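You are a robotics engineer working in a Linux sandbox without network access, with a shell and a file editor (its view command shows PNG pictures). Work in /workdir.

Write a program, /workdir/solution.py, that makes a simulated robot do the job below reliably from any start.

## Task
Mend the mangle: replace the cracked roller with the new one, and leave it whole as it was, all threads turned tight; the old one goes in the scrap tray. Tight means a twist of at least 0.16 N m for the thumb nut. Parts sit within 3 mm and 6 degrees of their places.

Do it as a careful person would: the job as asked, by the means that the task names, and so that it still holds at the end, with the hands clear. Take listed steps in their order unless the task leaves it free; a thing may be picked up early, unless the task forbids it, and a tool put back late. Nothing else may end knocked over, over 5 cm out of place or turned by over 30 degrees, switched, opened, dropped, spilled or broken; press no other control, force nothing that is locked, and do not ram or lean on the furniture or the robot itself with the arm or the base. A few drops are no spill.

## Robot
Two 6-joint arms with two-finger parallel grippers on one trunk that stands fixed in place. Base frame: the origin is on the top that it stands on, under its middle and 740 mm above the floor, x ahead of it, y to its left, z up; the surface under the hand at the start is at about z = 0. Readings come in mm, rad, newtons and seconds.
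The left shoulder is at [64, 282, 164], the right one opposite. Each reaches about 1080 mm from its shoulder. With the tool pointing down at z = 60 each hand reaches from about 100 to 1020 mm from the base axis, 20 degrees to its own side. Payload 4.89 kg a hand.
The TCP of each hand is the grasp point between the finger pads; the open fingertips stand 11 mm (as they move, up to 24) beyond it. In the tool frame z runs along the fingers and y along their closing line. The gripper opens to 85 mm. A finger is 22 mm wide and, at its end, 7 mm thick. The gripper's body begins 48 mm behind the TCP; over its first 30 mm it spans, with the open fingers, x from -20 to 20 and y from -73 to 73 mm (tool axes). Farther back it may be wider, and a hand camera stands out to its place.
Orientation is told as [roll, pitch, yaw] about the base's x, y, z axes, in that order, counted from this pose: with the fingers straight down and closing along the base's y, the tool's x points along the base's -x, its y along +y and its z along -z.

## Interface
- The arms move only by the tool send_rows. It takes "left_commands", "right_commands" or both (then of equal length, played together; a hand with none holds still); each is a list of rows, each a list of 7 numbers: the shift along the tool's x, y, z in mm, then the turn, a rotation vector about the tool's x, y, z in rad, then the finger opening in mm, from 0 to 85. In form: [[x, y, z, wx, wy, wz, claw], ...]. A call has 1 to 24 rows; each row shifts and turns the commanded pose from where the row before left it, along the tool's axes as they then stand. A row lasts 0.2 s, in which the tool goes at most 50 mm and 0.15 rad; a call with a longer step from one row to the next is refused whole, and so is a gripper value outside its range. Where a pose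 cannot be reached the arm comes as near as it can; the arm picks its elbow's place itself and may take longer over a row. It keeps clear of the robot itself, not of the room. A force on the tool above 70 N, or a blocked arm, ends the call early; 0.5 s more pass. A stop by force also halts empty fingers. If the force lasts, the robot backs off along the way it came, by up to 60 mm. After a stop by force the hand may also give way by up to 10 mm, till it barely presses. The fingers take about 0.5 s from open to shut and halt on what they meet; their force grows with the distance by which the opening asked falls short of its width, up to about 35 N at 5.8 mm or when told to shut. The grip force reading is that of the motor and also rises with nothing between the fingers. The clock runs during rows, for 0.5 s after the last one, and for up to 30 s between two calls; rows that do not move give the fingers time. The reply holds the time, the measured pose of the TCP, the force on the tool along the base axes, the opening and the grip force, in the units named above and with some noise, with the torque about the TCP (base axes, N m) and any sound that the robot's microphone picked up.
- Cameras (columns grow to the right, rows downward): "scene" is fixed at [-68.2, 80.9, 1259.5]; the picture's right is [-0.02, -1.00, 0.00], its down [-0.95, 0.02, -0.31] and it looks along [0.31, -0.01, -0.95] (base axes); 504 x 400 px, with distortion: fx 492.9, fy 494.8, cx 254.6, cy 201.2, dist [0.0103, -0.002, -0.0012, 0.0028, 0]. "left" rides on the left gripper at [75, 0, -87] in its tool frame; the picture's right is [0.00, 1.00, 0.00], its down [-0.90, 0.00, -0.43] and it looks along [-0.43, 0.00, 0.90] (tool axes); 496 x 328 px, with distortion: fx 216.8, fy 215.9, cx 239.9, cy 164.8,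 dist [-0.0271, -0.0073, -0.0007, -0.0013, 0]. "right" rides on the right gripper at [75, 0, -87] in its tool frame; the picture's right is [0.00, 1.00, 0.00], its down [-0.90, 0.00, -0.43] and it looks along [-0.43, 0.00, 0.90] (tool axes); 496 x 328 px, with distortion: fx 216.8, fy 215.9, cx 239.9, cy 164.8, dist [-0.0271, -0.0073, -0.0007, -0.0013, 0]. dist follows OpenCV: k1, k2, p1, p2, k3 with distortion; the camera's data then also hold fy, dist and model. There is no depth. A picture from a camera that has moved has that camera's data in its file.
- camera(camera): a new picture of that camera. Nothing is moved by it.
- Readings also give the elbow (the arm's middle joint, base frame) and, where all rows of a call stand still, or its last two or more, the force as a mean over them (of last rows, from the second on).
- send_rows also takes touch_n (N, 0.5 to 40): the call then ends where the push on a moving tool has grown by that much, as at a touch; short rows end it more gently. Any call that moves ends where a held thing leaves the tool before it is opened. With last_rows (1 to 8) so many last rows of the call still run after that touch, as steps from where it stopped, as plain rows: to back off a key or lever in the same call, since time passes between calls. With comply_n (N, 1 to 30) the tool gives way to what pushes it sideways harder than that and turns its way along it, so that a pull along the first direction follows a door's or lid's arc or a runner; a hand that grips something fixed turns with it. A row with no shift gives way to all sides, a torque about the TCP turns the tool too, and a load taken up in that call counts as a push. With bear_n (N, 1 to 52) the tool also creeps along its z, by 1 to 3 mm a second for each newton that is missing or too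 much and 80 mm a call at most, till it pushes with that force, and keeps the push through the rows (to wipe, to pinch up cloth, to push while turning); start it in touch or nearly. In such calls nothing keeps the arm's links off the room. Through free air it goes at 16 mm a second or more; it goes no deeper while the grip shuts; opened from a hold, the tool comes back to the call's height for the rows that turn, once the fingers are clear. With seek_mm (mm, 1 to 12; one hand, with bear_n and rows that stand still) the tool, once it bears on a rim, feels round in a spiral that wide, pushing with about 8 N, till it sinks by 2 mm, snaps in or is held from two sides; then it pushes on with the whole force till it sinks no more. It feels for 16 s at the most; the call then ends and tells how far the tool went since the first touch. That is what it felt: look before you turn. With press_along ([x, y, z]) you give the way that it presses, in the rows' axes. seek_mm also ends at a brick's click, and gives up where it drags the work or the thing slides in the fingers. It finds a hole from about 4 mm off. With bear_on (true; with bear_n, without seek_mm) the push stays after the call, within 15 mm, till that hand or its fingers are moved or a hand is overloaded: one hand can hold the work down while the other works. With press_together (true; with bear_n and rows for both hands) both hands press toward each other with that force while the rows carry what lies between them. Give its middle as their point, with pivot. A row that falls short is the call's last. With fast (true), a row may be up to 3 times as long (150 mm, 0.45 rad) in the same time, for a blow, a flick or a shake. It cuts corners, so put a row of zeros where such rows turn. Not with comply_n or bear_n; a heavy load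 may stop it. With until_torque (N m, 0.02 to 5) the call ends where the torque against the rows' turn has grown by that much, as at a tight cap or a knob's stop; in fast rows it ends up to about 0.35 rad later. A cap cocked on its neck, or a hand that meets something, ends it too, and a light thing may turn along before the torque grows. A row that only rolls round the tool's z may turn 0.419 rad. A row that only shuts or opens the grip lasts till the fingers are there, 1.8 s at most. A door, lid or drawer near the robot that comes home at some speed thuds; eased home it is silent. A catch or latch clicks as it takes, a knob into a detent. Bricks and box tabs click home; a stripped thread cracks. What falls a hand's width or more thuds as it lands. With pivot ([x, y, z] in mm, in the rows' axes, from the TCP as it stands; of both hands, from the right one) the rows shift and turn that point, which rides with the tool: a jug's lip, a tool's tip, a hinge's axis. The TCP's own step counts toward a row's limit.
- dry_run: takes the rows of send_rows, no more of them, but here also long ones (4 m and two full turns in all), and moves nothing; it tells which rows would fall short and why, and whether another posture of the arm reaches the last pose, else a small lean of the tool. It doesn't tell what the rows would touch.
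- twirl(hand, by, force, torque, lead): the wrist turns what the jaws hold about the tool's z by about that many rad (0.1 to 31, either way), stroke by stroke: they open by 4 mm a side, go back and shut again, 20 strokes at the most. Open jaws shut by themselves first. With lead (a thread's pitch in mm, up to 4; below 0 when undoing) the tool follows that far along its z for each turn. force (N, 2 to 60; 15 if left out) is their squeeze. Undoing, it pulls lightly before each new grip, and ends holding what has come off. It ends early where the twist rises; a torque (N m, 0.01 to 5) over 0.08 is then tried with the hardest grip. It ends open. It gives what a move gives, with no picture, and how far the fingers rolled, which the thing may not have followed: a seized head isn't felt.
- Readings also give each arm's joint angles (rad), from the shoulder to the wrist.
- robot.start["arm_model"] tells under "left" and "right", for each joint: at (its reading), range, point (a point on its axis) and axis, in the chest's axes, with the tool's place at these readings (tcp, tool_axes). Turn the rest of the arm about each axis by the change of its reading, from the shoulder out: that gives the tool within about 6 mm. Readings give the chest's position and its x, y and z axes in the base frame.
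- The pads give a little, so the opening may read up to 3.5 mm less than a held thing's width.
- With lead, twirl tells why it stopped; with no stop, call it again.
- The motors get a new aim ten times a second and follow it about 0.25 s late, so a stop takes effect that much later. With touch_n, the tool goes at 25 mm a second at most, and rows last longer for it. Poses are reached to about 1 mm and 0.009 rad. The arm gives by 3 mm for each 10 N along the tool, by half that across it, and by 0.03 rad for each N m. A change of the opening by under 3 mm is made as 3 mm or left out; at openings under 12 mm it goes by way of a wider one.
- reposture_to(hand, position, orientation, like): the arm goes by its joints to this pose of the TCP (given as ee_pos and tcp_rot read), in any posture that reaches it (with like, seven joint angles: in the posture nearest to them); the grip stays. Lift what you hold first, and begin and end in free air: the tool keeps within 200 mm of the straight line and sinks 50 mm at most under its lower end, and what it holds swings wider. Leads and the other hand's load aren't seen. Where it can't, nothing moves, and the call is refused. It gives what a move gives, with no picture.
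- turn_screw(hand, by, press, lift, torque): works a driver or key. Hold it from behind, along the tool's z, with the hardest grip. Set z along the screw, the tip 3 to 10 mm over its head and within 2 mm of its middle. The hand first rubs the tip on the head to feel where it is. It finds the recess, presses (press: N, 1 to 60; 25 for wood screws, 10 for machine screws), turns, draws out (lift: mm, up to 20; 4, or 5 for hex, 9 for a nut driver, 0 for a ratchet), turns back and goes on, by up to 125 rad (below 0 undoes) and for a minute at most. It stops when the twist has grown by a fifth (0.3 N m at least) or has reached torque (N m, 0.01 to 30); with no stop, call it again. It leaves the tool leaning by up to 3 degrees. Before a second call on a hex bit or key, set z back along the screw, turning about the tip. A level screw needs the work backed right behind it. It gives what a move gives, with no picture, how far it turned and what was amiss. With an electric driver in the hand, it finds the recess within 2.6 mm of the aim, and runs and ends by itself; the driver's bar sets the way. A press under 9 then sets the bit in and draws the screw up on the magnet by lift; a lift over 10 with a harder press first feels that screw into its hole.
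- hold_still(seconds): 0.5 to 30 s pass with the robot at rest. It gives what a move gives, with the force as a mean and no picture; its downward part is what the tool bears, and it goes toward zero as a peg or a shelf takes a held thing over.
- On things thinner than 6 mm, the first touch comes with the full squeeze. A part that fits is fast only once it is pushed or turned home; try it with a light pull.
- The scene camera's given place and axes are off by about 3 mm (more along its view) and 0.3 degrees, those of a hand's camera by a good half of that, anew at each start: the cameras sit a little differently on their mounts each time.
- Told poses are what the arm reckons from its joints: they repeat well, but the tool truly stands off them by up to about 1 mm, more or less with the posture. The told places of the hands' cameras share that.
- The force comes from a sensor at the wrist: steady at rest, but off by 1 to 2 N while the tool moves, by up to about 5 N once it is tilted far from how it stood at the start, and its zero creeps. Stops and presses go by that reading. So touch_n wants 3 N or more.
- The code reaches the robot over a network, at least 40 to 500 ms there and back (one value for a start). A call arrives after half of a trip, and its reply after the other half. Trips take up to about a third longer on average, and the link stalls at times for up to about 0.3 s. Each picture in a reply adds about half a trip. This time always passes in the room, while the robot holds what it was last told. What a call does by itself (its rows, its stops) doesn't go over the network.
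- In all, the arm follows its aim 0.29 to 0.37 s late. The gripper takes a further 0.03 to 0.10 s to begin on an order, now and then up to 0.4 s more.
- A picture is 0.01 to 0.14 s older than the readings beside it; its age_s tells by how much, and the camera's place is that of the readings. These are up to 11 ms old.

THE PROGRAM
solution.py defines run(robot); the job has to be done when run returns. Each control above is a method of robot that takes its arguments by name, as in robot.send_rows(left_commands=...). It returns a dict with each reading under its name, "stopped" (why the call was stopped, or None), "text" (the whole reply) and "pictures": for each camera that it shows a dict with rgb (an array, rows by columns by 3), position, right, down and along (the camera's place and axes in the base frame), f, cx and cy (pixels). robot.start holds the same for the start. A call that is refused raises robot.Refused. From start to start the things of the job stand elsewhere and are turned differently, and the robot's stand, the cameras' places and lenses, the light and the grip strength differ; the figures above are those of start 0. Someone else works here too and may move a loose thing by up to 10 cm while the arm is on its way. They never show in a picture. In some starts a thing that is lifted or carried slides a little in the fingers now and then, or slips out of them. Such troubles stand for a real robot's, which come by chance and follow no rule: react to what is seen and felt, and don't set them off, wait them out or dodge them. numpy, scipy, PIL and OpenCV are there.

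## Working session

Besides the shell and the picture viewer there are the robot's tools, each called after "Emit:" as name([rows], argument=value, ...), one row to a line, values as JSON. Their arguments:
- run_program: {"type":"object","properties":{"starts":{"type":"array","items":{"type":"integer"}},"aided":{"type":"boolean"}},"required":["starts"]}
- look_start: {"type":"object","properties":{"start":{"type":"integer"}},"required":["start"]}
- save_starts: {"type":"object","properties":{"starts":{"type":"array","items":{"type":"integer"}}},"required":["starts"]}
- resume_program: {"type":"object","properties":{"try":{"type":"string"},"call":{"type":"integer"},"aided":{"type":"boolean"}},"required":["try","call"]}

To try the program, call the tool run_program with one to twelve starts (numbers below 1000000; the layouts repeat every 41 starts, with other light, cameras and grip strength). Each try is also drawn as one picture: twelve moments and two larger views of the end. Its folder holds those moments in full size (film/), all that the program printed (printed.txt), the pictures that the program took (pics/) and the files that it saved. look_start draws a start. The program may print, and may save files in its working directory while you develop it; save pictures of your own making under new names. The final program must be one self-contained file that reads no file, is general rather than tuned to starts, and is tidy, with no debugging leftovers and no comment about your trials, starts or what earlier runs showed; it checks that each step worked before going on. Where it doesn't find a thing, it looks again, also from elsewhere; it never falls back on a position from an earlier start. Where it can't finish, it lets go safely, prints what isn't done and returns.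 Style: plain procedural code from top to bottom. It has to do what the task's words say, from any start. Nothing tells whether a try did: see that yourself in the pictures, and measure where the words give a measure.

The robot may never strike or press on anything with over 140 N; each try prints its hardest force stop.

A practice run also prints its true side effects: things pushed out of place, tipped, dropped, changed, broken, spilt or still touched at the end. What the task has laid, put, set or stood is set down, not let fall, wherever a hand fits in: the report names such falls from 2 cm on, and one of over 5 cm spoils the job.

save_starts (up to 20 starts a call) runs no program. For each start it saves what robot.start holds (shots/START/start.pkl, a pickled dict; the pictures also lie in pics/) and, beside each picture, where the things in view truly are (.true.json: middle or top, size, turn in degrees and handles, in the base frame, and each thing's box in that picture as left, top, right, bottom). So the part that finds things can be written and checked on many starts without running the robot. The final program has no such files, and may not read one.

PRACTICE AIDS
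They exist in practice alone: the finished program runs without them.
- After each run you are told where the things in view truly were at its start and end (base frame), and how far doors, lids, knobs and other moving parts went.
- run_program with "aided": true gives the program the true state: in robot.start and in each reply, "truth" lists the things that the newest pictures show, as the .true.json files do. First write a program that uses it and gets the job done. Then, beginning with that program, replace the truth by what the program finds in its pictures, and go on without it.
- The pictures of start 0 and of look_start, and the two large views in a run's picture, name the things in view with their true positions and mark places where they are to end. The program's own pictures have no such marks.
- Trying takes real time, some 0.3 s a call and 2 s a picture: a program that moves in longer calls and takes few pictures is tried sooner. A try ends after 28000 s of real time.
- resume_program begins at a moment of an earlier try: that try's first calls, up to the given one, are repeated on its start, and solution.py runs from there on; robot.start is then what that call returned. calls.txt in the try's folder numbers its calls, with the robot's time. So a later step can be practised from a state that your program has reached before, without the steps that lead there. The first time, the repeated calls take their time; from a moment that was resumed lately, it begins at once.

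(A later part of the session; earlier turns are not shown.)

```bash
cd /workdir/dev && cat build.sh && wc -l core.py vis.py mod.py find.py plan.py look.py job.py dbg.py && cat core.py vis.py
```

```text
#!/bin/bash
cd /workdir/dev
if [ "$1" = final ]; then cat core.py vis.py mod.py find.py plan.py look.py job.py > ../solution.py
else cat core.py vis.py mod.py find.py plan.py look.py job.py dbg.py $1 > ../solution.py; fi
python3 -c "import ast;ast.parse(open('/workdir/solution.py').read())" && wc -l ../solution.py
  262 core.py
  188 vis.py
   41 mod.py
  181 find.py
  290 plan.py
  294 look.py
  325 job.py
   95 dbg.py
 1676 total
"""Mends the mangle: takes off the nuts, the yoke and the blocks, swaps the roller and builds it up again."""
import itertools

import cv2
import numpy as np
from scipy.spatial.distance import cdist
from scipy.spatial.transform import Rotation

PI = np.pi
ORIGIN = np.zeros(3)
X, Y, Z = np.eye(3)
HANDS = ('right', 'left')

# The mangle's frame: u across it, v along its rollers, z up from the table. Heights are those of the parts' middles.
ROD_V, BLOCK_V = 137.0, 100.0
ROLLER_Z, BLOCK_Z, YOKE_Z, NUT_Z, LOOSE_NUT_Z = 130.0, 166.0, 201.0, 217.0, 225.0
PLATE_TOP, TRAY_FLOOR = 12.0, 4.0
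THREAD_PITCH = 1.25
TIGHT_TWIST, FINAL_TWIST = 0.16, 0.42

ROLL_LIMIT = 3.04
NEAREST_X = -40.0

world = {}


class Stuck(Exception):
    """A step of the job could not be finished."""


class Dropped(Exception):
    """The thing in the hand has slipped out."""


# ---------------------------------------------------------------- geometry

def spin(vector):
    return Rotation.from_rotvec(vector).as_matrix()


def wrap(angle):
    return (angle + PI) % (2 * PI) - PI


def heading(yaw):
    return np.array([np.cos(yaw), np.sin(yaw), 0.0])


def bearing(vector):
    return np.arctan2(vector[1], vector[0])


def apart(a, b):
    """Distance between two points as seen from above."""
    return np.linalg.norm(a[:2] - b[:2])


def tool_axes(yaw, pitch=0.0, roll=0.0):
    """Tool axes for fingers down and the camera looking along yaw."""
    return Rotation.from_euler('xyz', [roll, pitch, yaw]).as_matrix() @ np.diag([-1.0, 1.0, -1.0])


def on_mangle(u, v, z):
    return world['origin'] + spin(Z * world['yaw']) @ np.array([u, v, z], float)


def box(centre, R, size):
    return np.asarray(centre, float), R, np.asarray(size, float) / 2


def corners(solid):
    centre, R, half = solid
    return centre + (half * np.array(list(np.ndindex(2, 2, 2))) * 2 - half) @ R.T


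def stack(boxes):
    return [np.array(column) for column in zip(*boxes)]


def placed(spheres, p, R):
    """Spheres (x, y, z, radius) taken from their own axes to a pose."""
    return np.c_[p + spheres[:, :3] @ R.T, spheres[:, 3]]


def gap(spheres, stacked):
    """Least distance between any of the spheres and any of the stacked boxes."""
    centres, axes, halves = stacked
    over = np.abs((spheres[:, :3] - centres[:, None]) @ axes) - halves[:, None]
    return (np.linalg.norm(np.maximum(over, 0), axis=2) + np.minimum(over.max(axis=2), 0) - spheres[:, 3]).min()


def spacing(first, second):
    """Least distance between two sets of spheres."""
    return (cdist(first[:, :3], second[:, :3]) - first[:, 3:] - second[:, 3]).min()


def lowest(spheres):
    return (spheres[:, 2] - spheres[:, 3]).min()


# ---------------------------------------------------------------- the robot's shape

def other(hand):
    return HANDS[1 - HANDS.index(hand)]


def ready_pose(hand):
    """High over the table, looking down."""
    return np.array([320.0, 260.0 if hand == 'left' else -260.0, 480.0]), tool_axes(0)


def standby_pose(hand):
    """Raised upright, out of the other arm's way."""
    side = 1 if hand == 'left' else -1
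    return np.array([350.0, side * 98.0, 1000.0]), tool_axes(-side * PI / 6, -PI / 2 + 0.1)


def tip_reach(opening):
    """How far the fingertips stand beyond the TCP."""
    return np.sqrt(57.15 ** 2 - (opening / 2 - 4.9) ** 2) - 32.8


def arm_posture(hand, p, R):
    """Swing, wrist roll and link spheres (ten a link, from the shoulder out) for a pose; None if out of reach."""
    side = 1.0 if hand == 'right' else -1.0
    shoulder = world['shoulder'][hand]
    wrist = p - 242 * R[:, 2]
    if apart(wrist, shoulder) < 170:
        return None
    swing = bearing(wrist - shoulder) - side * np.arcsin(134 / apart(wrist, shoulder))
    out, inward = heading(swing), side * heading(swing + PI / 2)
    last = side * np.cross(R[:, 2], inward)
    last /= np.linalg.norm(last)
    fore = wrist - 100 * last - 127 * inward
    far, high = (fore - shoulder) @ out, fore[2] - shoulder[2]
    span = np.hypot(far, high)
    if not 162 < span < 812:
        return None
    lift = np.arctan2(high, far) + np.arccos((425 ** 2 + span ** 2 - 392 ** 2) / (850 * span))
    elbow = shoulder + 425 * (np.cos(lift) * out + np.sin(lift) * Z)
    roll = np.arctan2(np.cross(R[:, 0], last) @ R[:, 2], -R[:, 0] @ last)
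    starts = [shoulder, shoulder + 138 * inward, elbow, elbow, fore - 15 * inward, wrist - 100 * last, wrist]
    ends = [shoulder + 150 * inward, elbow + 138 * inward, elbow + 150 * inward, fore, fore + 127 * inward, wrist,
            p - 115 * R[:, 2]]
    centres = np.linspace(starts, ends, 10, axis=1).reshape(-1, 3)
    return swing, roll, np.c_[centres, np.repeat([66, 50, 64, 48, 46, 46, 43], 10)]


def hand_spheres(p, R, opening):
    half, tip = opening / 2, tip_reach(opening)
    finger = [(half + 3.5, tip - 4, 4, 7), (half + 5, tip - 13, 6, 5), (half + 7, tip - 25, 8, 3),
              (half + 13, tip - 42, 13, 6), (half / 2 + 34, tip - 60, 16, 4), (48, -75, 20, 0)]
    fingers = [(sx * x, sy * y, z, r) for y, z, r, x in finger for sx in (-1, 1) for sy in (-1, 1)]
    return placed(np.array(fingers + [(0, 0, -84, 38), (45, 0, -118, 22), (82, 0, -102, 28)]), p, R)


def clearance(hand, p, R, jaw, stacked, carried=None):
    """The least room round the arm, the hand and the spheres that it carries; far below zero if out of reach."""
    posture = arm_posture(hand, p, R)
    if posture is None or abs(posture[1]) > ROLL_LIMIT:
        return -100.0
    arm, tool = posture[2], hand_spheres(p, R, jaw)
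    if lowest(tool) < 0.5:
        return -50.0
    if carried is not None:
        tool = np.vstack([tool, placed(carried, p, R)])
    body = np.vstack([arm[:20], world['feet']])
    return min(gap(tool, stacked), gap(arm, stacked) - 6, lowest(arm) - 10, 7 + 100 * (ROLL_LIMIT - abs(posture[1])),
               spacing(np.vstack([arm[40:], tool]), body) - 22,
               spacing(np.vstack([arm, tool]), world['resting'][other(hand)]) - 15)


# ---------------------------------------------------------------- moving

def reading(hand, name):
    return world['reply'][hand + '_' + name]


def measured(hand):
    roll, pitch, yaw = reading(hand, 'tcp_rot')
    return np.array(reading(hand, 'ee_pos'), float), tool_axes(yaw, pitch, roll)


def force(hand):
    return np.array(world['reply'].get(hand + '_mean force', reading(hand, 'wrist_force')), float)


def wrist_roll(hand):
    """The last joint, counted as a turn about the tool's z."""
    return reading(hand, 'joint angles')[6] * (1 if hand == 'right' else -1)


def still_rows(jaw, count=2):
    return [[0, 0, 0, 0, 0, 0, jaw]] * count


def roll_rows(angle, jaw, advance=0.0):
    count = int(abs(angle) / 0.415) + 1
    return [[0, 0, advance / count, 0, 0, angle / count, jaw]] * count


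def send(hand, rows, **options):
    """Play rows and keep track of the commanded pose. Returns whether they ran to their end."""
    for first in range(0, len(rows), 24):
        part = [[float(value) for value in row] for row in rows[first:first + 24]]
        world['reply'] = world['robot'].send_rows(**{hand + '_commands': part}, **options)
        world['jaw'][hand] = part[-1][6]
        p, R = world['aim'][hand]
        for row in part:
            p, R = p + R @ row[:3], R @ spin(row[3:6])
        at, axes = measured(hand)
        astray = np.linalg.norm(at - p) > 12 or Rotation.from_matrix(axes.T @ R).magnitude() > 0.15
        ended = bool(world['reply']['stopped']) or astray
        world['aim'][hand] = (at, axes) if ended or 'bear_n' in options else (p, R)
        if world['load'] and reading(hand, 'opening') < 8:
            raise Dropped
        if ended:
            return False
    return True


def touched():
    """Whether the last call was ended by a touch."""
    return bool(world['reply']['stopped'])


def set_jaw(hand, jaw):
    send(hand, still_rows(jaw))


def path(hand, start, goal, step):
    """Poses along a straight line, turning the way that the last joint's range allows."""
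    (p0, R0), (p1, R1) = start, goal
    first, last = arm_posture(hand, p0, R0), arm_posture(hand, p1, R1)
    turn = wrap(bearing(R1[:, 1]) - bearing(R0[:, 1]))
    if first and last:
        allowed = (last[0] - first[0]) - (last[1] - first[1])
        turn += 2 * PI * np.round((allowed - turn) / (2 * PI))
    lean = Rotation.from_matrix((spin(Z * turn) @ R0).T @ R1).as_rotvec()
    count = int(max(np.linalg.norm(p1 - p0) / step, (abs(turn) + np.linalg.norm(lean)) / 0.148)) + 1
    return [(p0 + t * (p1 - p0), spin(Z * turn * t) @ R0 @ spin(lean * t)) for t in np.linspace(0, 1, count + 1)]


def move(hand, p, R=None, jaw=None, step=45.0, pause=0, **options):
    start = world['aim'][hand]
    jaw = world['jaw'][hand] if jaw is None else jaw
    poses = path(hand, start, (p, start[1] if R is None else R), step)
    rows = [[*(Ra.T @ (pb - pa)), *Rotation.from_matrix(Ra.T @ Rb).as_rotvec(), jaw]
            for (pa, Ra), (pb, Rb) in zip(poses, poses[1:])]
    return send(hand, rows + still_rows(jaw, pause), **options)


def move_exactly(hand, p, R=None, jaw=None, step=25.0, within=0.5):
    """In free air: go to the pose, and take out what the measured pose is still off."""
    R = world['aim'][hand][1] if R is None else R
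    for _ in range(3):
        if not move(hand, p, R, jaw, step, pause=2):
            return False
        at, axes = world['aim'][hand] = measured(hand)
        if np.linalg.norm(at - p) < within and Rotation.from_matrix(axes.T @ R).magnitude() < within / 80:
            break
    return np.linalg.norm(at - p) < 3


# ---------------------------------------------------------------- pictures

# Colours relative to the table's: log(R/G), log(G/B), log(brightness).
COLOURS = {
    'table': [(0.01, 0.02, -0.25), (0, -0.01, 0), (-0.03, -0.06, 0.25), (0.01, 0.03, -0.7)],
    'wood': [(0, 0.13, 0), (-0.02, 0.09, 0.35), (-0.04, 0.05, 0.5), (-0.1, 0.04, 0.6)],
    'brass': [(0, 0.32, 0), (-0.04, 0.24, 0.45), (-0.12, 0.14, 0.8), (0.04, 0.48, -0.3)],
    'orange': [(0.12, 0.28, -0.3), (0.08, 0.18, -0.1), (0.16, 0.38, -0.7), (0.09, 0.17, -0.8)],
    'cream': [(-0.16, -0.12, 0.55), (-0.14, -0.09, 0.1)],
    'glare': [(-0.22, -0.22, 0.85), (-0.22, -0.05, 0.9)],
    'grey': [(-0.17, -0.15, -0.6), (-0.35, -0.45, -0.4), (-0.45, -0.35, 0.2)],
    'black': [(-0.17, -0.15, -1.2), (-0.08, -0.05, -1.4)],
    'green': [(-0.5, 0, -0.55), (-0.38, -0.1, 0.15), (-0.3, 0.05, -0.7)],
    'red': [(0.25, -0.2, -0.1), (0.5, -0.17, -0.5), (0.75, -0.1, -1.2)],
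}


def tints(view):
    red, green, blue = np.moveaxis(np.log(cv2.GaussianBlur(view['rgb'], (0, 0), 0.8) + 6), -1, 0)
    return np.dstack([red - green, green - blue, green])


def commonest(tint, guess):
    """The commonest tint near a guess, deep shadows left aside."""
    lit = tint[tint[..., 2] > guess[2] - 1]
    for _ in range(4):
        close = lit[np.linalg.norm(lit[:, :2] - guess[:2], axis=1) < 0.05]
        guess = np.median(close, axis=0) if len(close) > 200 else guess
    return guess


def colour_shares(view):
    """For each colour class, how far every pixel belongs to it. Overexposed pixels count as glare."""
    tint, scale = tints(view), np.float32([1.3, 1.0, 0.18])
    tint = (tint - commonest(tint, world['tint'][view['hand']])) * scale
    unlike = np.stack([np.min([np.linalg.norm(tint - scale * np.float32(shade), axis=2) for shade in shades], axis=0)
                       for shades in COLOURS.values()])
    unlike[list(COLOURS).index('glare')] *= (view['rgb'][..., :2] < (250, 200)).any(axis=2)
    weight = np.exp((unlike.min(axis=0) - unlike) / 0.015)
    return dict(zip(COLOURS, weight / weight.sum(axis=0)))


def project(view, points):
    local = (points - view['position']) @ view['axes']
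    return local[..., :2] / np.maximum(local[..., 2:], 1.0) * view['focal'] + view['centre']


def sample(image, pixels):
    """The image at these pixels; zero outside it."""
    flat = np.clip(pixels, -9, 2000).reshape(-1, 2).astype(np.float32)
    flat = np.pad(flat, ((0, -len(flat) % 1024), (0, 0))).reshape(-1, 1024, 2)
    values = cv2.remap(image, flat, None, cv2.INTER_LINEAR).reshape(-1, *image.shape[2:])
    return values[:pixels.size // 2].reshape(pixels.shape[:-1] + image.shape[2:])


def fill_hull(image, view, points, value):
    if ((points - view['position']) @ view['axes'][:, 2]).min() > 5:
        hull = cv2.convexHull(np.clip(project(view, points), -4000, 4000).round().astype(np.int32))
        cv2.fillConvexPoly(image, hull, value)


def make_view(picture, hand, tool, opening):
    """A picture without distortion, with its camera's pose and a mask of what the fingers leave free."""
    matrix = np.array([[picture['f'], 0, picture['cx']], [0, picture['fy'], picture['cy']], [0, 0, 1]])
    rgb = cv2.undistort(picture['rgb'].astype(np.float32), matrix, np.array(picture['dist'], float))
    (p, R), (position, axes) = tool, world['mount'][hand]
    view = {'hand': hand, 'rgb': rgb, 'position': p + R @ position, 'axes': R @ axes,
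            'focal': np.diag(matrix)[:2], 'centre': matrix[:2, 2] - 0.5}
    mixed = rgb @ np.float32([[0.33, 1.2, 0], [0.34, -1.2, 1.2], [0.33, 0, -1.2]])
    view['mixed'] = cv2.GaussianBlur(mixed, (0, 0), 0.6)
    free = cv2.erode((rgb.max(axis=2) > 0).astype(np.float32), np.ones((7, 7)), borderValue=0)
    half, tip = opening / 2, tip_reach(opening)
    finger = [(12, half + 0.5, tip + 1), (12, half + 8, tip + 1), (12, half + 17, tip - 14), (12, half + 0.5, tip - 38)]
    links = [(20, half, tip - 39), (17, half + 31, tip - 42), (20, 10, -62), (17, half / 2 + 52, -68), (20, 12, -85)]
    for piece in (finger, links, [(13, 0, -47), (13, 38, -47), (38, 0, -70), (38, 38, -70)]):
        for side in (-1, 1):
            corners = np.array([(sign * x, side * y, z) for x, y, z in piece for sign in (-1, 1)])
            fill_hull(free, view, p + corners @ R.T, 0)
    view['free'] = free
    return view


# ---------------------------------------------------------------- fitting outlines

def line(start, end, spacing=3.0):
    start, end = np.array(start, float), np.array(end, float)
    length = np.linalg.norm(end - start)
    count = int(min(length / spacing, 45)) + 1
    steps = (np.arange(count)[:, None] + 0.5) / count
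    return np.hstack([start + steps * (end - start), np.tile((end - start) / length, (count, 1))])


def ring(centre, axis, radius):
    first, second = np.roll(axis, 1), np.roll(axis, 2)
    angles = np.linspace(0, 2 * PI, int(12 + 2 * radius), endpoint=False)[:, None]
    return np.hstack([centre + radius * (np.cos(angles) * first + np.sin(angles) * second),
                      np.cos(angles) * second - np.sin(angles) * first])


def shape(bricks=(), drums=(), marks=()):
    """A model made of bricks (centre, size), drums (centre, axis, radius, length) and further edges."""
    edges, solids = list(marks), []
    for centre, size in bricks:
        centre, half = np.array(centre, float), np.array(size) / 2
        for axis in np.eye(3):
            for first, second in ((1, 1), (1, -1), (-1, 1), (-1, -1)):
                middle = centre + half * (first * np.roll(axis, 1) + second * np.roll(axis, 2))
                edges.append(line(middle - half * axis, middle + half * axis))
        normals = np.vstack([np.eye(3), -np.eye(3)])
        solids.append((normals, normals @ centre + np.tile(half, 2) - 0.3))
    for centre, axis, radius, length in drums:
        edges += [ring(centre + end * axis * length / 2, axis, radius) for end in (-1, 1)]
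        normals = np.vstack([axis, -axis, ring(0, axis, 1.0)[:, :3]])
        reach = np.r_[[length / 2 - 0.3] * 2, np.full(len(normals) - 2, 0.965 * radius)]
        solids.append((normals, normals @ centre + reach))
    boxes = list(bricks) + [(centre, np.where(axis, length, 2 * radius)) for centre, axis, radius, length in drums]
    return {'edges': np.vstack(edges), 'solids': solids, 'drums': drums, 'boxes': boxes}


def seen_edges(model, eye):
    """The model's edge points, with their directions, that can be seen from eye (in its own axes)."""
    edges = [model['edges']]
    for centre, axis, radius, length in model['drums']:
        toward = eye - centre - axis * ((eye - centre) @ axis)
        near = radius / max(np.linalg.norm(toward), 1e-6)
        if near < 0.9:
            for side in (-1, 1):
                limb = centre + near * (near * toward + side * np.sqrt(1 - near ** 2) * np.cross(axis, toward))
                edges.append(line(limb - axis * length / 2, limb + axis * length / 2))
    edges = np.vstack(edges)
    for normals, offsets in model['solids']:
        rate = (eye - edges[:, :3]) @ normals.T
        cross = (offsets - edges[:, :3] @ normals.T) / np.where(np.abs(rate) < 1e-9, 1e-9, rate)
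        enter, leave = np.where(rate < 0, cross, 0).max(axis=1), np.where(rate >= 0, cross, 1).min(axis=1)
        edges = edges[np.maximum(enter, 0) >= leave]
    return edges


def match_edges(view, model, pose, reach):
    """For each seen edge point: the Jacobian, the way to the nearest step in the picture, and how clear that is."""
    p, R = pose
    edges = seen_edges(model, (view['position'] - p) @ R)
    pixels = project(view, p + edges[:, :3] @ R.T)
    keep = sample(view['free'], pixels) > 0.9
    edges, pixels = edges[keep], pixels[keep]
    if len(edges) == 0:
        return np.zeros((0, 6)), np.zeros(0), np.zeros(0)
    points = edges[:, :3]
    moved = [project(view, p + (points + 0.01 * step) @ R.T) - pixels
             for step in [edges[:, 3:], X, Y, Z, *(np.cross(axis, points) / 100 for axis in np.eye(3))]]
    along = moved[0] / np.maximum(np.linalg.norm(moved[0], axis=1, keepdims=True), 1e-9)
    across = along[:, ::-1] * [-1, 1]
    jacobian = np.stack([(step * across).sum(axis=1) for step in moved[1:]], axis=1) * np.repeat([100, 10000], 3)
    ways = np.arange(-reach - 1, reach + 1.01, 0.5)
    grid = pixels[:, None] + ways[:, None] * across[:, None]
    profile = sum(sample(view['mixed'], grid + shift * along[:, None]) for shift in (-1.2, 0, 1.2)) / 3
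    slope = np.linalg.norm(profile[:, 2:] - profile[:, :-2], axis=2)
    clear = slope / (0.06 * profile[:, 1:-1, 0] + 4)
    clear = clear ** 2 / (1 + clear ** 2) * (sample(view['free'], grid[:, 1:-1]) > 0.9)
    peaks = (slope[:, 1:-1] >= slope[:, :-2]) & (slope[:, 1:-1] > slope[:, 2:])
    merit = peaks * clear[:, 1:-1] * np.exp(-0.5 * (ways[2:-2] / (0.7 * reach)) ** 2)
    rows, best = np.arange(len(points)), merit.argmax(axis=1)
    before, top, after = (slope[rows, best + step] for step in range(3))
    way = ways[2:-2][best] + 0.25 * np.clip((after - before) / np.maximum(2 * top - before - after, 1e-6), -1, 1)
    return jacobian, way, clear[rows, best + 1] * peaks[rows, best]


def fit_pose(views, model, pose, slack, reaches=(5, 5, 4, 3, 2, 2, 2)):
    """Pull a model's outline onto the pictures' edges. slack is the doubt in mm and rad, in the model's axes.

    Returns the pose and the share of the outline that found an edge."""
    p, R = pose
    total, stiffness, share = np.zeros(6), np.diag(1 / np.maximum(slack, 1e-5) ** 2), 0.0
    for reach in reaches:
        jacobian, way, clear = (np.concatenate(column) for column in
                                zip(*[match_edges(view, model, (p, R), reach) for view in views]))
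        if len(way) < 20:
            return pose, 0.0
        step = np.zeros(6)
        for tolerance in reach * np.array([1.0, 0.5, 0.3, 0.25]):
            weight = clear ** 2 / (1 + ((way - jacobian @ step) / tolerance) ** 2) ** 2 * min(1, 150 / len(way))
            step = np.linalg.solve(jacobian.T @ (weight[:, None] * jacobian) + stiffness,
                                   jacobian.T @ (weight * way) - stiffness @ total)
        p, R, total = p + R @ step[:3], R @ spin(step[3:]), total + step
        share = np.mean(clear * np.exp(-0.5 * ((way - jacobian @ step) / 0.7) ** 2))
    return (p, R), share
```

```bash
cd /workdir/dev && cat mod.py find.py
```

```text
# ---------------------------------------------------------------- the things

# The robot's own mast and its foot, and the place of a camera on its hand.
MAST = [((0, 0, 40), np.eye(3), (96, 96, 80)), ((-28, 0, 92), np.eye(3), (212, 62, 32)),
        ((-108, 0, 560), spin(-0.18 * Y), (60, 60, 920))]
CAMERA_MOUNT = np.array([75.0, 0.0, -87.0]), Rotation.from_euler('xyz', [-25.49, 0, 90], degrees=True).as_matrix()

# Straight pieces of the open gripper's outline, as its own camera sees them (tool axes, one side).
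GRIPPER_OUTLINE = [((10.99, 47.98, 7.92), (11.08, 43.3, 7.49)), ((6.68, 42.0, 9.6), (-6.53, 41.84, 9.02)),
                   ((-9.26, 41.97, 5.54), (-9.48, 42.05, -22.33)), ((11.69, 12.89, -49.16), (11.36, 7.51, -48.98)),
                   ((11.35, 5.84, -49.48), (11.37, 1.0, -50.8)), ((7.59, 55.67, -2.13), (7.69, 55.65, -19.66)),
                   ((11.84, 43.65, 3.94), (11.93, 43.6, -23.62))]

# Each part in its own axes, from its middle: x is the way that lies along the rollers, z is up.
NUT = shape(drums=[(2 * Z, Z, 14.8, 12), (-6 * Z, Z, 8.5, 4)], marks=[ring(end * 8 * Z, Z, 3.9) for end in (-1, 1)])
NUT_DISC, NUT_BOSS = (shape(drums=[drum]) for drum in NUT['drums'])
BLOCK = shape(bricks=[((-10.4, 0, -3), (2.8, 31.5, 48)), ((10.4, 0, -3), (2.8, 31.5, 48)), ((0, 0, -3), (18, 18, 48))],
              drums=[(24.3 * Z, Z, 7.5, 6.6)])
YOKE = shape(bricks=[(ORIGIN, (304, 32, 16))],
             marks=[ring(side * ROD_V * X + end * 8 * Z, Z, 4.75) for side in (-1, 1) for end in (-1, 1)])
ROLLER = shape(drums=[(ORIGIN, X, 21, 168), (ORIGIN, X, 8.4, 229)])
TRAY = shape(bricks=[(side * 138 * X, (4, 115, 30)) for side in (-1, 1)]
             + [(side * 55.5 * Y, (280, 4, 30)) for side in (-1, 1)])
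CRADLE = shape(bricks=[(-9 * Z, (140, 60, 8)), (-60 * X, (20, 60, 26)), (60 * X, (20, 60, 26))])


def calibrate(hand, picture):
    """Correct the camera's place on the hand by the outline of the open fingers in its picture."""
    position, axes = world['mount'][hand]
    view = make_view(picture, hand, (ORIGIN, np.eye(3)), 85)
    view['free'][:-3] = 1
    model = shape(marks=[line(np.multiply(a, (1, side, 1)) - position, np.multiply(b, (1, side, 1)) - position, 1.5)
                         for a, b in GRIPPER_OUTLINE for side in (-1, 1)])
    starts = [ORIGIN] + [sign * 2.5 * axes[:, i] for sign in (-1, 1) for i in range(3)]
    slack = np.array([2, 2, 2, 0.0015, 0.0015, 0.0015])
    (p, R), share = max((fit_pose([view], model, (position + start, np.eye(3)), slack, (8, 6, 4, 3, 2, 2))
                         for start in starts), key=lambda result: result[1])
    if share > 0.6:
        world['mount'][hand] = R.T @ (position - p) + position, R.T @ axes


# ---------------------------------------------------------------- searching pictures

UPRIGHT, ON_END, ON_SIDE, UPSIDE_DOWN = np.eye(3), spin(Y * PI / 2), spin(X * PI / 2), spin(X * PI)

# size: the box that holds it, coloured: the part of that box that shows its colours; rests: the ways it may lie;
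# turns: how many headings are tried; share: how much of its outline must be seen to believe it;
# grip: the TCP's height over its middle; free: the lift that takes it clear of its seat.
KINDS = {
    'nut': dict(model=NUT, size=(29, 29, 16), colours=('brass', 'orange', 'glare'), turns=12, share=0.42,
                rests=(UPRIGHT, UPSIDE_DOWN, ON_SIDE), grip=18.5, free=22, bias=(0.6, 0, -0.5)),
    'block': dict(model=BLOCK, size=(24, 32, 54), colours=('orange', 'brass', 'black'), turns=24, share=0.36,
                  rests=(UPRIGHT, UPSIDE_DOWN, ON_END, ON_SIDE), grip=24.5, free=35, bias=(1.0, 0, 0.3)),
    'yoke': dict(model=YOKE, size=(304, 32, 16), colours=('wood', 'brass', 'glare'), turns=45, share=0.5,
                 rests=(UPRIGHT, ON_SIDE), grip=17.5, free=46, bias=(0, 0, 1.8)),
    'old roller': dict(model=ROLLER, size=(229, 42, 42), coloured=(168, 42, 42), colours=('orange', 'brass'),
                       turns=21, share=0.35, rests=(UPRIGHT,), grip=8, free=55, bias=ORIGIN),
    'new roller': dict(model=ROLLER, size=(226, 42, 42), colours=('cream', 'glare'),
                       turns=21, share=0.4, rests=(UPRIGHT,), grip=8, free=55, bias=ORIGIN),
    'tray': dict(model=TRAY, size=(280, 115, 30), colours=('red',), turns=15, rests=(UPRIGHT,)),
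    'cradle': dict(model=CRADLE, size=(140, 60, 26), colours=('wood', 'glare'), turns=15, rests=(UPRIGHT,)),
    'plate': dict(size=(282, 110, 12), colours=('green',), turns=15, rests=(UPRIGHT,)),
}
KINDS = {kind: {'kind': kind, 'coloured': entry['size'], **entry} for kind, entry in KINDS.items()}


def shares(view, *colours):
    if 'shares' not in view:
        view['shares'] = colour_shares(view)
    return view['free'] * sum(view['shares'][colour] for colour in colours)


def cast(view, pixels, height):
    """Where the rays through these pixels come down to a height."""
    rays = np.c_[(pixels - view['centre']) / view['focal'], np.ones(len(pixels))] @ view['axes'].T
    return (view['position'] + rays * (height - view['position'][2]) / np.minimum(rays[:, 2:], -1e-3))[:, :2]


def ground_under(view):
    """Where each pixel's ray comes down to the table's height."""
    return cast(view, np.argwhere(view['free'] >= 0)[:, ::-1], 0).reshape(*view['free'].shape, 2)


def table_tint(view):
    """The table's tint in this camera, from the stretch right in front of the robot."""
    ahead = (np.abs(ground_under(view) - (300, 0)) < (170, 450)).all(axis=2) & (view['free'] > 0)
    tint = tints(view)[ahead]
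    return commonest(tint, np.median(tint, axis=0))


def table_bounds(views):
    """The lowest and the highest x and y at which the views show the table's top."""
    masks = [cv2.morphologyEx(np.uint8(shares(view, 'table') > 0.5), cv2.MORPH_OPEN, np.ones((9, 9))) for view in views]
    points = np.vstack([cast(view, np.argwhere(mask)[:, ::-1], 0) for view, mask in zip(views, masks)])
    if len(points) < 1000:
        raise Stuck('the table is not to be seen')
    return np.percentile(points, [0.03, 99.97], axis=0)


def colour_layers(view, colours, hidden):
    """Where the colours show, and where they could show: over the table and beside the hidden boxes."""
    free, ground = view['free'].copy(), ground_under(view)
    low, high = world['table']
    free[((ground < (NEAREST_X, low[1])) | (ground > high - (8, 12))).any(axis=2)] = 0
    for solid in hidden:
        fill_hull(free, view, corners(solid), 0)
    return np.dstack([free * shares(view, *colours), free])


def colour_score(layered, size, rest, places):
    """How well a box at each of these places (x, y, z, slope, yaw) is filled, and not overrun, by the colour."""
    half = np.array(size) / 2
    inner = half - np.minimum(0.3 * half, 5)
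    inside = np.stack(np.meshgrid(*[np.linspace(-h, h, int(np.clip(h / 8 + 2, 2, 8))) for h in inner]), -1)
    inside = inside.reshape(-1, 3) @ rest.T
    a, b, c = np.abs(rest) @ half
    top = np.array([point for t in np.linspace(-0.7, 0.7, 5) for sign in (-1, 1)
                    for point in ((t * a, sign * (b + 5), c), (sign * (a + 5), t * b, c))])
    points = np.vstack([inside, top, top * (1, 1, -1)])
    points = places[:, None, :3] + points @ Rotation.from_euler('yz', places[:, 3:]).inv().as_matrix()
    score = 0
    for view, layers in layered:
        values = sample(layers, project(view, points))
        filled, seen = values[:, :len(inside)].mean(axis=1).T
        overrun = values[:, len(inside):, 0].reshape(len(places), 2, -1).min(axis=1).mean(axis=1)
        score += (2 * filled / (1 + seen) - 0.8 * overrun) / len(layered)
    return score


def best_places(layered, size, rest, places, step):
    """The best few of these places, each refined in ever smaller steps, as scores with poses."""
    if len(places) == 0:
        return []
    scores = np.concatenate([colour_score(layered, size, rest, part)
                             for part in np.array_split(places, len(places) // 5000 + 1)])
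    steps = np.array(list(itertools.product(*[np.unique(np.arange(-2, 3) * width) for width in step])))
    peaks, found = [], []
    for _ in range(4):
        if scores.max() < 0.2:
            break
        place = places[scores.argmax()]
        scores[np.linalg.norm(places[:, :3] - place[:3], axis=1) < min((np.abs(rest) @ size)[:2].max() / 2, 45)] = 0
        for shrink in (1.0, 0.7, 0.4, 0.2):
            tries = place + steps * shrink
            merit = colour_score(layered, size, rest, tries)
            place = tries[merit > merit.max() - 0.005].mean(axis=0)
        if not any(np.linalg.norm((place - peak)[:3]) < 3 and abs(np.sin(place[4] - peak[4])) < 0.15 for peak in peaks):
            peaks.append(place)
            found.append((merit.max(), (place[:3], spin(Z * place[4]) @ spin(Y * place[3]) @ rest)))
    return found


def search(view, thing, hidden=(), near=None, radius=150.0, floor=0.0):
    """Rough poses of a thing that rests at the height floor, best first, each with its score."""
    layers = colour_layers(view, thing['colours'], hidden)
    pixels = np.argwhere(layers[..., 0] > 0.5)[:, ::-1]
    size, found = thing['coloured'], []
    for rest in thing['rests']:
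        half = np.abs(rest) @ size / 2
        pitch, height, turn = half[:2].min() / 3, floor + half[2], 2 * PI / thing['turns']
        seeds = cast(view, pixels, height)
        if near is not None:
            seeds = seeds[np.linalg.norm(seeds - near[:2], axis=1) < radius]
        seeds = np.unique((seeds / pitch).round(), axis=0) * pitch
        places = np.array([(x, y, height, 0, turn * i)
                           for x, y in seeds[::len(seeds) // 1200 + 1] for i in range(thing['turns'])])
        found += best_places([(view, layers)], size, rest, places, (pitch, pitch, 0, 0, turn / 2))
    return sorted(found, key=lambda entry: -entry[0])


def is_possible(thing, pose):
    """Whether a thing could have this pose without going through the table or the mangle."""
    spheres = placed(filling(thing), *pose)
    return lowest(spheres) > -10 and gap(spheres * (1, 1, 1, 0), stack(world['fixed'])) > -10


def search_leaning(layered, thing, near):
    """Rough poses of a long thing that may lie at any height and slope, from views of several sides."""
    grid = np.mgrid[-220:221:12, -220:221:12, 10:260:12].reshape(3, -1).T + near * (1, 1, 0)
    filled, seen = np.sum([sample(layers, project(view, grid)) for view, layers in layered], axis=0).T
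    stacked = stack(world['fixed'])
    seeds = [point for point in grid[(seen > 1.5) & (filled > 0.6 * seen)] if gap(np.c_[[point], 0], stacked) > 3]
    places = np.array([(*seed, slope, yaw) for seed in seeds[::len(seeds) // 1500 + 1]
                       for slope in np.arange(0.1, 1.2, 0.2) if np.sin(slope) * thing['size'][0] / 2 < seed[2] + 10
                       for yaw in np.arange(0, 2 * PI, PI / 12.5)])
    return best_places(layered, thing['coloured'], UPRIGHT, places, (5, 5, 6, 0.06, 0.06))


def fit_thing(views, thing, pose, sideways, upward, yaw, reaches=(6, 5, 4, 3, 2, 2)):
    """Fit a resting thing's outline; the doubts are given along the base's axes."""
    share_out = np.abs(pose[1].T)
    slack = np.r_[share_out @ (sideways, sideways, upward), share_out @ (0, 0, yaw)]
    (p, R), share = fit_pose(views, thing['model'], pose, slack, reaches)
    R = spin(Z * Rotation.from_matrix(R @ pose[1].T).as_rotvec()[2]) @ pose[1]
    return (np.r_[p[:2], max(p[2], half_height(thing, R))], R), share


def leaflet_boxes(views):
    """Boxes for the leaflet, a tent of card, from the long line in which its front meets the table."""
    points = []
    for view in views:
        card = np.uint8(colour_layers(view, ('cream', 'glare'), ())[..., 0] > 0.5)
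        card = cv2.morphologyEx(card, cv2.MORPH_OPEN, np.ones((5, 5)))
        beside = cv2.dilate(np.uint8(shares(view, 'table') > 0.5), np.ones((3, 3)))
        points.append(cast(view, np.argwhere(card & beside)[:, ::-1], 0))
    points = np.vstack(points + [np.zeros((1, 2))])
    best = points[:0]
    for yaw in np.arange(-0.7, 0.7, 0.012):
        depth = points @ heading(yaw)[:2]
        for level in np.unique((depth / 4).round()) * 4:
            inliers = points[np.abs(depth - level) < 4]
            if len(inliers) > len(best):
                best, R, front = inliers, spin(Z * yaw), level
    across = np.sort(best @ R[:2, 1])
    across = max(np.split(across, np.flatnonzero(np.diff(across) > 120) + 1), key=len)
    if np.ptp(across) < 250:
        return []
    foot, width = R @ (front, (across[0] + across[-1]) / 2, 0), 420 + abs(420 - np.ptp(across))
    return [box(foot + R @ (70, 0, 131), R @ spin(Y * 0.46), (8, width, 296)),
            box(foot + R @ (162, 0, 133), R, (64, width, 266)), box(foot + R @ (115, 0, 40), R, (150, width, 80))]
```

```bash
cd /workdir/dev && cat plan.py
```

```text
# ---------------------------------------------------------------- what stands where

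def add_thing(kind, name, seat=None):
    """A thing is at 'seat', 'table', 'tray' or 'perch' (lying on something); or at None while held or lost."""
    thing = dict(KINDS[kind], name=name, seat=seat, pose=seat, at='seat' if seat else None)
    world['things'].append(thing)
    return thing


def is_long(thing):
    return thing['size'][0] > 100


def half_height(thing, R):
    return np.abs(R[2]) @ thing['size'] / 2


def top(solid):
    centre, R, half = solid
    return centre[2] + np.abs(R[2]) @ half


def solids(thing):
    p, R = thing['pose']
    return [box(p + R @ centre, R, size) for centre, size in thing['model']['boxes']]


def known_boxes(*left_out):
    return world['fixed'] + [solid for thing in world['things'] if thing['at'] and thing['name'] not in left_out
                             for solid in solids(thing)]


def obstacles(thing):
    """The stacked boxes that rise above what a thing rests on."""
    p, R = thing['pose']
    return stack([solid for solid in known_boxes(thing['name']) if top(solid) > p[2] - half_height(thing, R) + 3])


def mangle_boxes(crank_sides):
    """The mangle's plate, lower roller and crank, and on either side its foot, post, bracket and rod."""
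    pieces = [(0, 0, 6, 110, 282, PLATE_TOP), (0, 0, 88, 44, 186, 44)]
    for side in crank_sides:
        pieces += [(0, side * 175, 88, 20, 30, 24), (0, side * 195, 48, 36, 70, 36)]
    for side in (-1, 1):
        pieces += [(0, side * BLOCK_V, 28, 90, 18, 56), (0, side * BLOCK_V, 110, 60, 18, 110),
                   (0, side * 128, 105, 24, 44, 26), (0, side * ROD_V, 170, 8, 8, 120)]
    return [box(on_mangle(*piece[:3]), spin(Z * world['yaw']), piece[3:]) for piece in pieces]


def filling(thing):
    """Spheres that fill a thing, in its own axes."""
    spheres = []
    for centre, size in thing['model']['boxes']:
        radius = min(size) / 2
        grid = [np.linspace(-reach, reach, int(np.ceil(reach / 9)) + 1) for reach in np.array(size) / 2 - radius]
        spheres += [(*np.add(centre, point), radius) for point in itertools.product(*grid)]
    return np.array(spheres)


def carried_spheres(load):
    """The held thing in the tool's axes, as it was taken and as it may slide."""
    spheres = placed(filling(load['thing']), load['offset'], load['turn'])
    return np.vstack([spheres, spheres + (0, 0, 10, 0)])


# ---------------------------------------------------------------- travelling

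def least_room(hand, poses, jaw, stacked, carried=None):
    return min(clearance(hand, *pose, jaw, stacked, carried)
               for start, goal in zip(poses, poses[1:]) for pose in path(hand, start, goal, 20))


def route(hand, start, goal, jaw):
    """Poses that lead up, across and down again, no higher than needed; None if there is no clear way."""
    jaw_now = world['jaw'][hand]
    around = stack(known_boxes()), carried_spheres(world['load']) if world['load'] else None
    leaving = max(0, 5 - clearance(hand, *start, jaw_now, *around))
    arriving = max(0, 5 - clearance(hand, *goal, jaw, *around))
    best, best_merit = None, -10.0
    for height, bulge in itertools.product(np.arange(max(min(start[0][2], goal[0][2]), 140), 660, 25), (0, 130, 260)):
        raised, over = [(np.r_[q[:2], max(q[2], height)], Q) for q, Q in (start, goal)]
        halves = path(hand, raised, over, 20)
        middle = halves[len(halves) // 2]
        across = [raised, (middle[0] + bulge * X, middle[1]), over] if bulge else [raised, over]
        merit = min(least_room(hand, across, jaw, *around) - 15, 5) - (height + bulge) / 200
        if merit > best_merit:
            upright = min(least_room(hand, [start, raised], jaw_now, *around) + leaving,
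                          least_room(hand, [over, goal], jaw, *around) + arriving)
            merit -= 3 * max(0, 4 - upright)
            if merit > best_merit:
                best, best_merit = across, merit
        if best_merit > 5 - height / 200:
            break
    return best


def stand_by(hand):
    if world['busy'] == hand:
        if not (travel(hand, *ready_pose(hand), 85) and move(hand, *standby_pose(hand))):
            raise Stuck(f'the {hand} hand cannot get clear')
        world['busy'] = None


def travel(hand, p, R, jaw=None):
    """Take a hand to a pose while the other one stands by. Returns whether it arrived."""
    if world['busy'] != hand:
        stand_by(other(hand))
        world['busy'] = hand
        move(hand, *ready_pose(hand))
    jaw = world['jaw'][hand] if jaw is None else jaw
    poses = route(hand, world['aim'][hand], (p, R), jaw)
    if poses is None:
        legs = route(hand, world['aim'][hand], ready_pose(hand), jaw), route(hand, ready_pose(hand), (p, R), jaw)
        poses = all(legs) and legs[0] + legs[1]
    for count, pose in enumerate(poses or ()):
        start = world['aim'][hand]
        if not move(hand, *pose, jaw if count else None):
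            world['bumps'] += touched()
            move(hand, *start, step=20)
            if world['bumps'] > 2:
                raise Stuck('something unseen is in the way of the arms')
            return False
    return bool(poses) and move_exactly(hand, p, R, jaw, within=1.5)


# ---------------------------------------------------------------- choosing grasps and places

# The pitches, rolls and shifts along a thing that a grasp may have, either way.
STYLES = {
    'seated': ((), (), ()),
    'nut to seat': ((), (), ()), 'nut': ((0.35, PI / 4, 1.15), (0.25,), ()),
    'block to seat': ((), (), ()), 'block': ((0.35, PI / 4, 1.15), (0.25,), ()),
    'yoke to seat': ((), (), (15,)), 'yoke': ((0.3, 0.55), (0.2,), (30, 60, 95, 125)),
    'roller to seat': ((), (0.2, 0.4, 0.6), (15,)), 'roller': ((0.35,), (0.2, 0.4, 0.6, 0.85), (15, 35, 55)),
}


def parking(thing):
    """Free places on the table (cost, foot, yaw), the near and roomy ones first."""
    new_roller = [(centre, R, half + 45) for rival in world['things'] if rival['kind'] == 'new roller'
                  and rival['at'] in ('table', 'perch') and rival is not thing for centre, R, half in solids(rival)]
    stacked = stack(known_boxes(thing['name']) + new_roller + world['blocked'])
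    (_, right), (far, left) = world['table']
    reach = max(thing['size'][0] / 2 - 18, 0)
    footprint = np.array([(x, 0, 20, 20) for x in np.linspace(-reach, reach, int(reach / 12) + 1)])
    places = []
    for yaw in world['yaw'] + np.array([0, PI / 2]):
        R = spin(Z * yaw)
        for x, y in itertools.product(np.arange(230, far - 90, 30), np.arange(right + 200, left - 200, 30)):
            foot = np.array([x, y, 0])
            room = gap(placed(footprint, foot, R), stacked)
            if room > 45:
                cost = (apart(foot, thing['pose'][0]) + apart(foot, thing['seat'][0])) / 200 - min(room, 65) / 30
                places += [(cost, foot, yaw), (cost, foot, yaw - PI)]
    places.sort(key=lambda place: place[0])
    return [(0, foot, yaw) for _, foot, yaw in places[:600]]


def places_for(thing, goal):
    """The ways (cost, foot, the tool's yaw) to set a thing down at its 'seat', in the 'tray' or on the 'table'."""
    if goal == 'table':
        return parking(thing)
    p, R = thing['seat'] if goal == 'seat' else world['tray']['pose']
    foot = np.r_[p[:2], p[2] - thing['size'][2] / 2 if goal == 'seat' else TRAY_FLOOR]
    turns = (0, PI, PI / 2, -PI / 2) if thing['kind'] == 'nut' else (0, PI)
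    return [(0 if is_long(thing) or not turn else 2, foot, bearing(R[:, 0]) + turn) for turn in turns]


def choose_place(hand, load, goal, places):
    """The cheapest of the places that the hand can reach with this load: its cost, and the thing's pose there."""
    thing = load['thing']
    stacked, carried = stack(known_boxes(thing['name'])), carried_spheres(load)
    best = None
    for cost, foot, yaw in places:
        tool = tool_axes(yaw, *load['laid'])
        R = tool @ load['level']
        centre = foot + half_height(thing, R) * Z
        p = centre - tool @ load['offset']
        if goal == 'seat':
            room = clearance(hand, p + (thing['free'] + 12) * Z, tool, 32, stacked, carried) + 8
            cost += 3 * (thing['kind'] in ('block', 'yoke') and R[:, 0] @ thing['seat'][1][:, 0] < 0)
        else:
            room = min([clearance(hand, p - back * tool[:, 2], tool, load['jaw'], stacked) for back in (0, 45)]
                       + [clearance(hand, p + up * Z, tool, 32, stacked, carried) for up in (60, 130, 200)])
        if goal == 'table' and room > 12:
            ready = R[2, 2] > 0.7 or is_long(thing)
            again = tool_axes(yaw) if ready else tool_axes(yaw if R[2, 2] < -0.7 else bearing(R[:, 2]), PI / 4)
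            room = min(clearance(world['main'], centre - back * again[:, 2], again, load['jaw'], stacked)
                       for back in ((thing['grip'],) if ready else (30, 130)))
        if room > (12 if goal == 'table' else 3) and (best is None or cost < best[0]):
            best = cost, (centre, R)
            if cost == 0:
                break
    return best


def grasp_styles(thing, goal):
    """Ways to take a thing (cost, hand, yaw, pitch, roll, shift along it, spare opening), cheapest first."""
    R, kind, seated = thing['pose'][1], thing['kind'], thing['at'] == 'seat'
    flat, plain = abs(R[2, 2]) > 0.7 or is_long(thing), seated or goal == 'seat'
    hands = (world['main'],) if seated or (plain and kind != 'new roller') else HANDS
    count = 12 if kind == 'nut' and flat else 2 if plain or is_long(thing) else 4
    yaws = bearing(R[:, 0] if flat else R[:, 2]) + np.arange(count) * 2 * PI / count
    pitches, rolls, shifts = STYLES['seated' if seated else kind.split()[-1] + ' to seat' * plain]
    styles = []
    for hand, yaw, pitch, roll, shift, spare in itertools.product(
            hands, yaws, *[{0, *sizes, *np.negative(sizes)} for sizes in (pitches, rolls, shifts)], (16, 10)):
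        turn = abs(wrap(yaw - bearing(R[:, 0] if seated else -world['aim'][hand][1][:, 0])))
        cost = (hand != world['main']) + turn / 3 + 5 * abs(pitch) + 8 * abs(roll) + abs(shift) / 7 + (16 - spare) / 3
        if R[2, 2] < 0.7 and not is_long(thing) and not rights_it(thing, yaw, pitch):
            cost += 15
        styles.append((cost, hand, yaw, pitch, roll, shift, spare))
    return sorted(styles)


def rights_it(thing, yaw, pitch):
    """Whether a thing taken at this pitch, and set down at the opposite one, comes a quarter turn nearer upright."""
    up = thing['pose'][1][:, 2]
    return abs(pitch) == PI / 4 and (spin(-2 * pitch * heading(yaw + PI / 2)) @ up)[2] > up[2] + 0.5


def make_grasp(thing, hand, yaw, pitch, roll, shift, spare):
    """The tool's pose for a style of grasp, how the thing will then sit in the hand, and how it is laid down."""
    centre, R = thing['pose']
    below = half_height(thing, R)
    sloped = spin(-np.arcsin(R[2, 0]) * heading(bearing(R[:, 0]) + PI / 2)) if is_long(thing) else UPRIGHT
    R, tool = sloped.T @ R, tool_axes(yaw, pitch)
    if 'roller' in thing['kind'] or (thing['kind'] == 'nut' and abs(R[2, 2]) > 0.7):
        R = spin(Z * yaw) @ (UPRIGHT if R[2, 2] > 0 else UPSIDE_DOWN)
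    turn, width = tool.T @ R, np.abs(tool[:, 1] @ R) @ thing['size']
    depth = thing['grip'] if R[2, 2] > 0.7 and not pitch else min(thing['grip'], 16.5)
    offset = depth * Z - shift * heading(yaw) @ tool
    tool = sloped @ spin(roll * heading(yaw)) @ tool
    tipped = 0.7 * (is_long(thing) and R[2, 2] < 0.7)
    laid = -pitch if rights_it(thing, yaw, pitch) else pitch, tipped
    for axes, height in ((tool, below), (tool_axes(yaw, *laid), half_height(thing, tool_axes(yaw, *laid) @ turn))):
        tips = min(lowest(hand_spheres(-axes @ offset, axes, jaw)[:8]) for jaw in (width, width + spare))
        up = axes[2] * (1, 0, 1)
        offset -= max(0, 2.5 - height - tips) * up / (up @ up)
    return dict(thing=thing, hand=hand, p=centre - tool @ offset, R=tool, width=width, jaw=width + spare,
                offset=offset, turn=turn, level=turn, laid=laid)


def way_out(grasp, stacked):
    """Shifts that take a grasped thing into the open: straight up, or first to one side. None if neither is clear."""
    thing, hand, width = grasp['thing'], grasp['hand'], grasp['width']
    if thing['at'] == 'seat':
        return [(thing['free'] + 2) * Z]
    touching = max(0, 4 - gap(placed(filling(thing), *thing['pose']), stacked))
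    core = placed(filling(thing) - (0, 0, 0, touching), grasp['offset'], grasp['turn'])
    best, best_room = None, 0.0
    for aside in [ORIGIN] + [far * heading(yaw) for far in (40, 90) for yaw in np.arange(8) * PI / 4]:
        shifts = [13 * Z, 13 * Z + aside, 45 * Z + aside]
        poses = [(grasp['p'] + shift, grasp['R']) for shift in shifts + [240 * Z + aside]]
        room = min(clearance(hand, *poses[-1], width, stacked, carried_spheres(grasp)) - 9, 8)
        if room > best_room:
            room = min(room, least_room(hand, poses, width, stacked, core)) - np.linalg.norm(aside) / 45
        if room > best_room:
            best, best_room = shifts if aside.any() else shifts[2:], room
        if best_room > 6:
            break
    return best


def plan(thing, goal, failed):
    """The best grasp that takes a thing to a goal, or None. Styles that have failed are put last."""
    if goal == 'seat' and (thing['pose'][1][2, 2] < 0.98 or thing['at'] == 'seat'):
        return None
    stacked, places = obstacles(thing), places_for(thing, goal)
    backs = (45,) if thing['at'] == 'seat' else (0, 20, 45, 110)
    best, best_merit = None, -np.inf
    for cost, hand, *style in grasp_styles(thing, goal):
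        if 14 - cost <= best_merit:
            break
        grasp = make_grasp(thing, hand, *style)
        p, tool = grasp['p'], grasp['R']
        cost += 4 * sum(hand == tried['hand'] and np.linalg.norm(p - tried['p']) < 6
                        and np.abs(tool - tried['R']).max() < 0.15 for tried in failed)
        room = 14
        for back in backs:
            if room > max(2, best_merit + cost):
                room = min(room, clearance(hand, p - back * tool[:, 2], tool, grasp['jaw'], stacked))
        if room > max(2, best_merit + cost):
            grasp['way'] = way_out(grasp, stacked)
            place = grasp['way'] and choose_place(hand, grasp, goal, places)
            if place and room - cost - place[0] > best_merit:
                best, best_merit = dict(grasp, goal=goal), room - cost - place[0]
    return best
```

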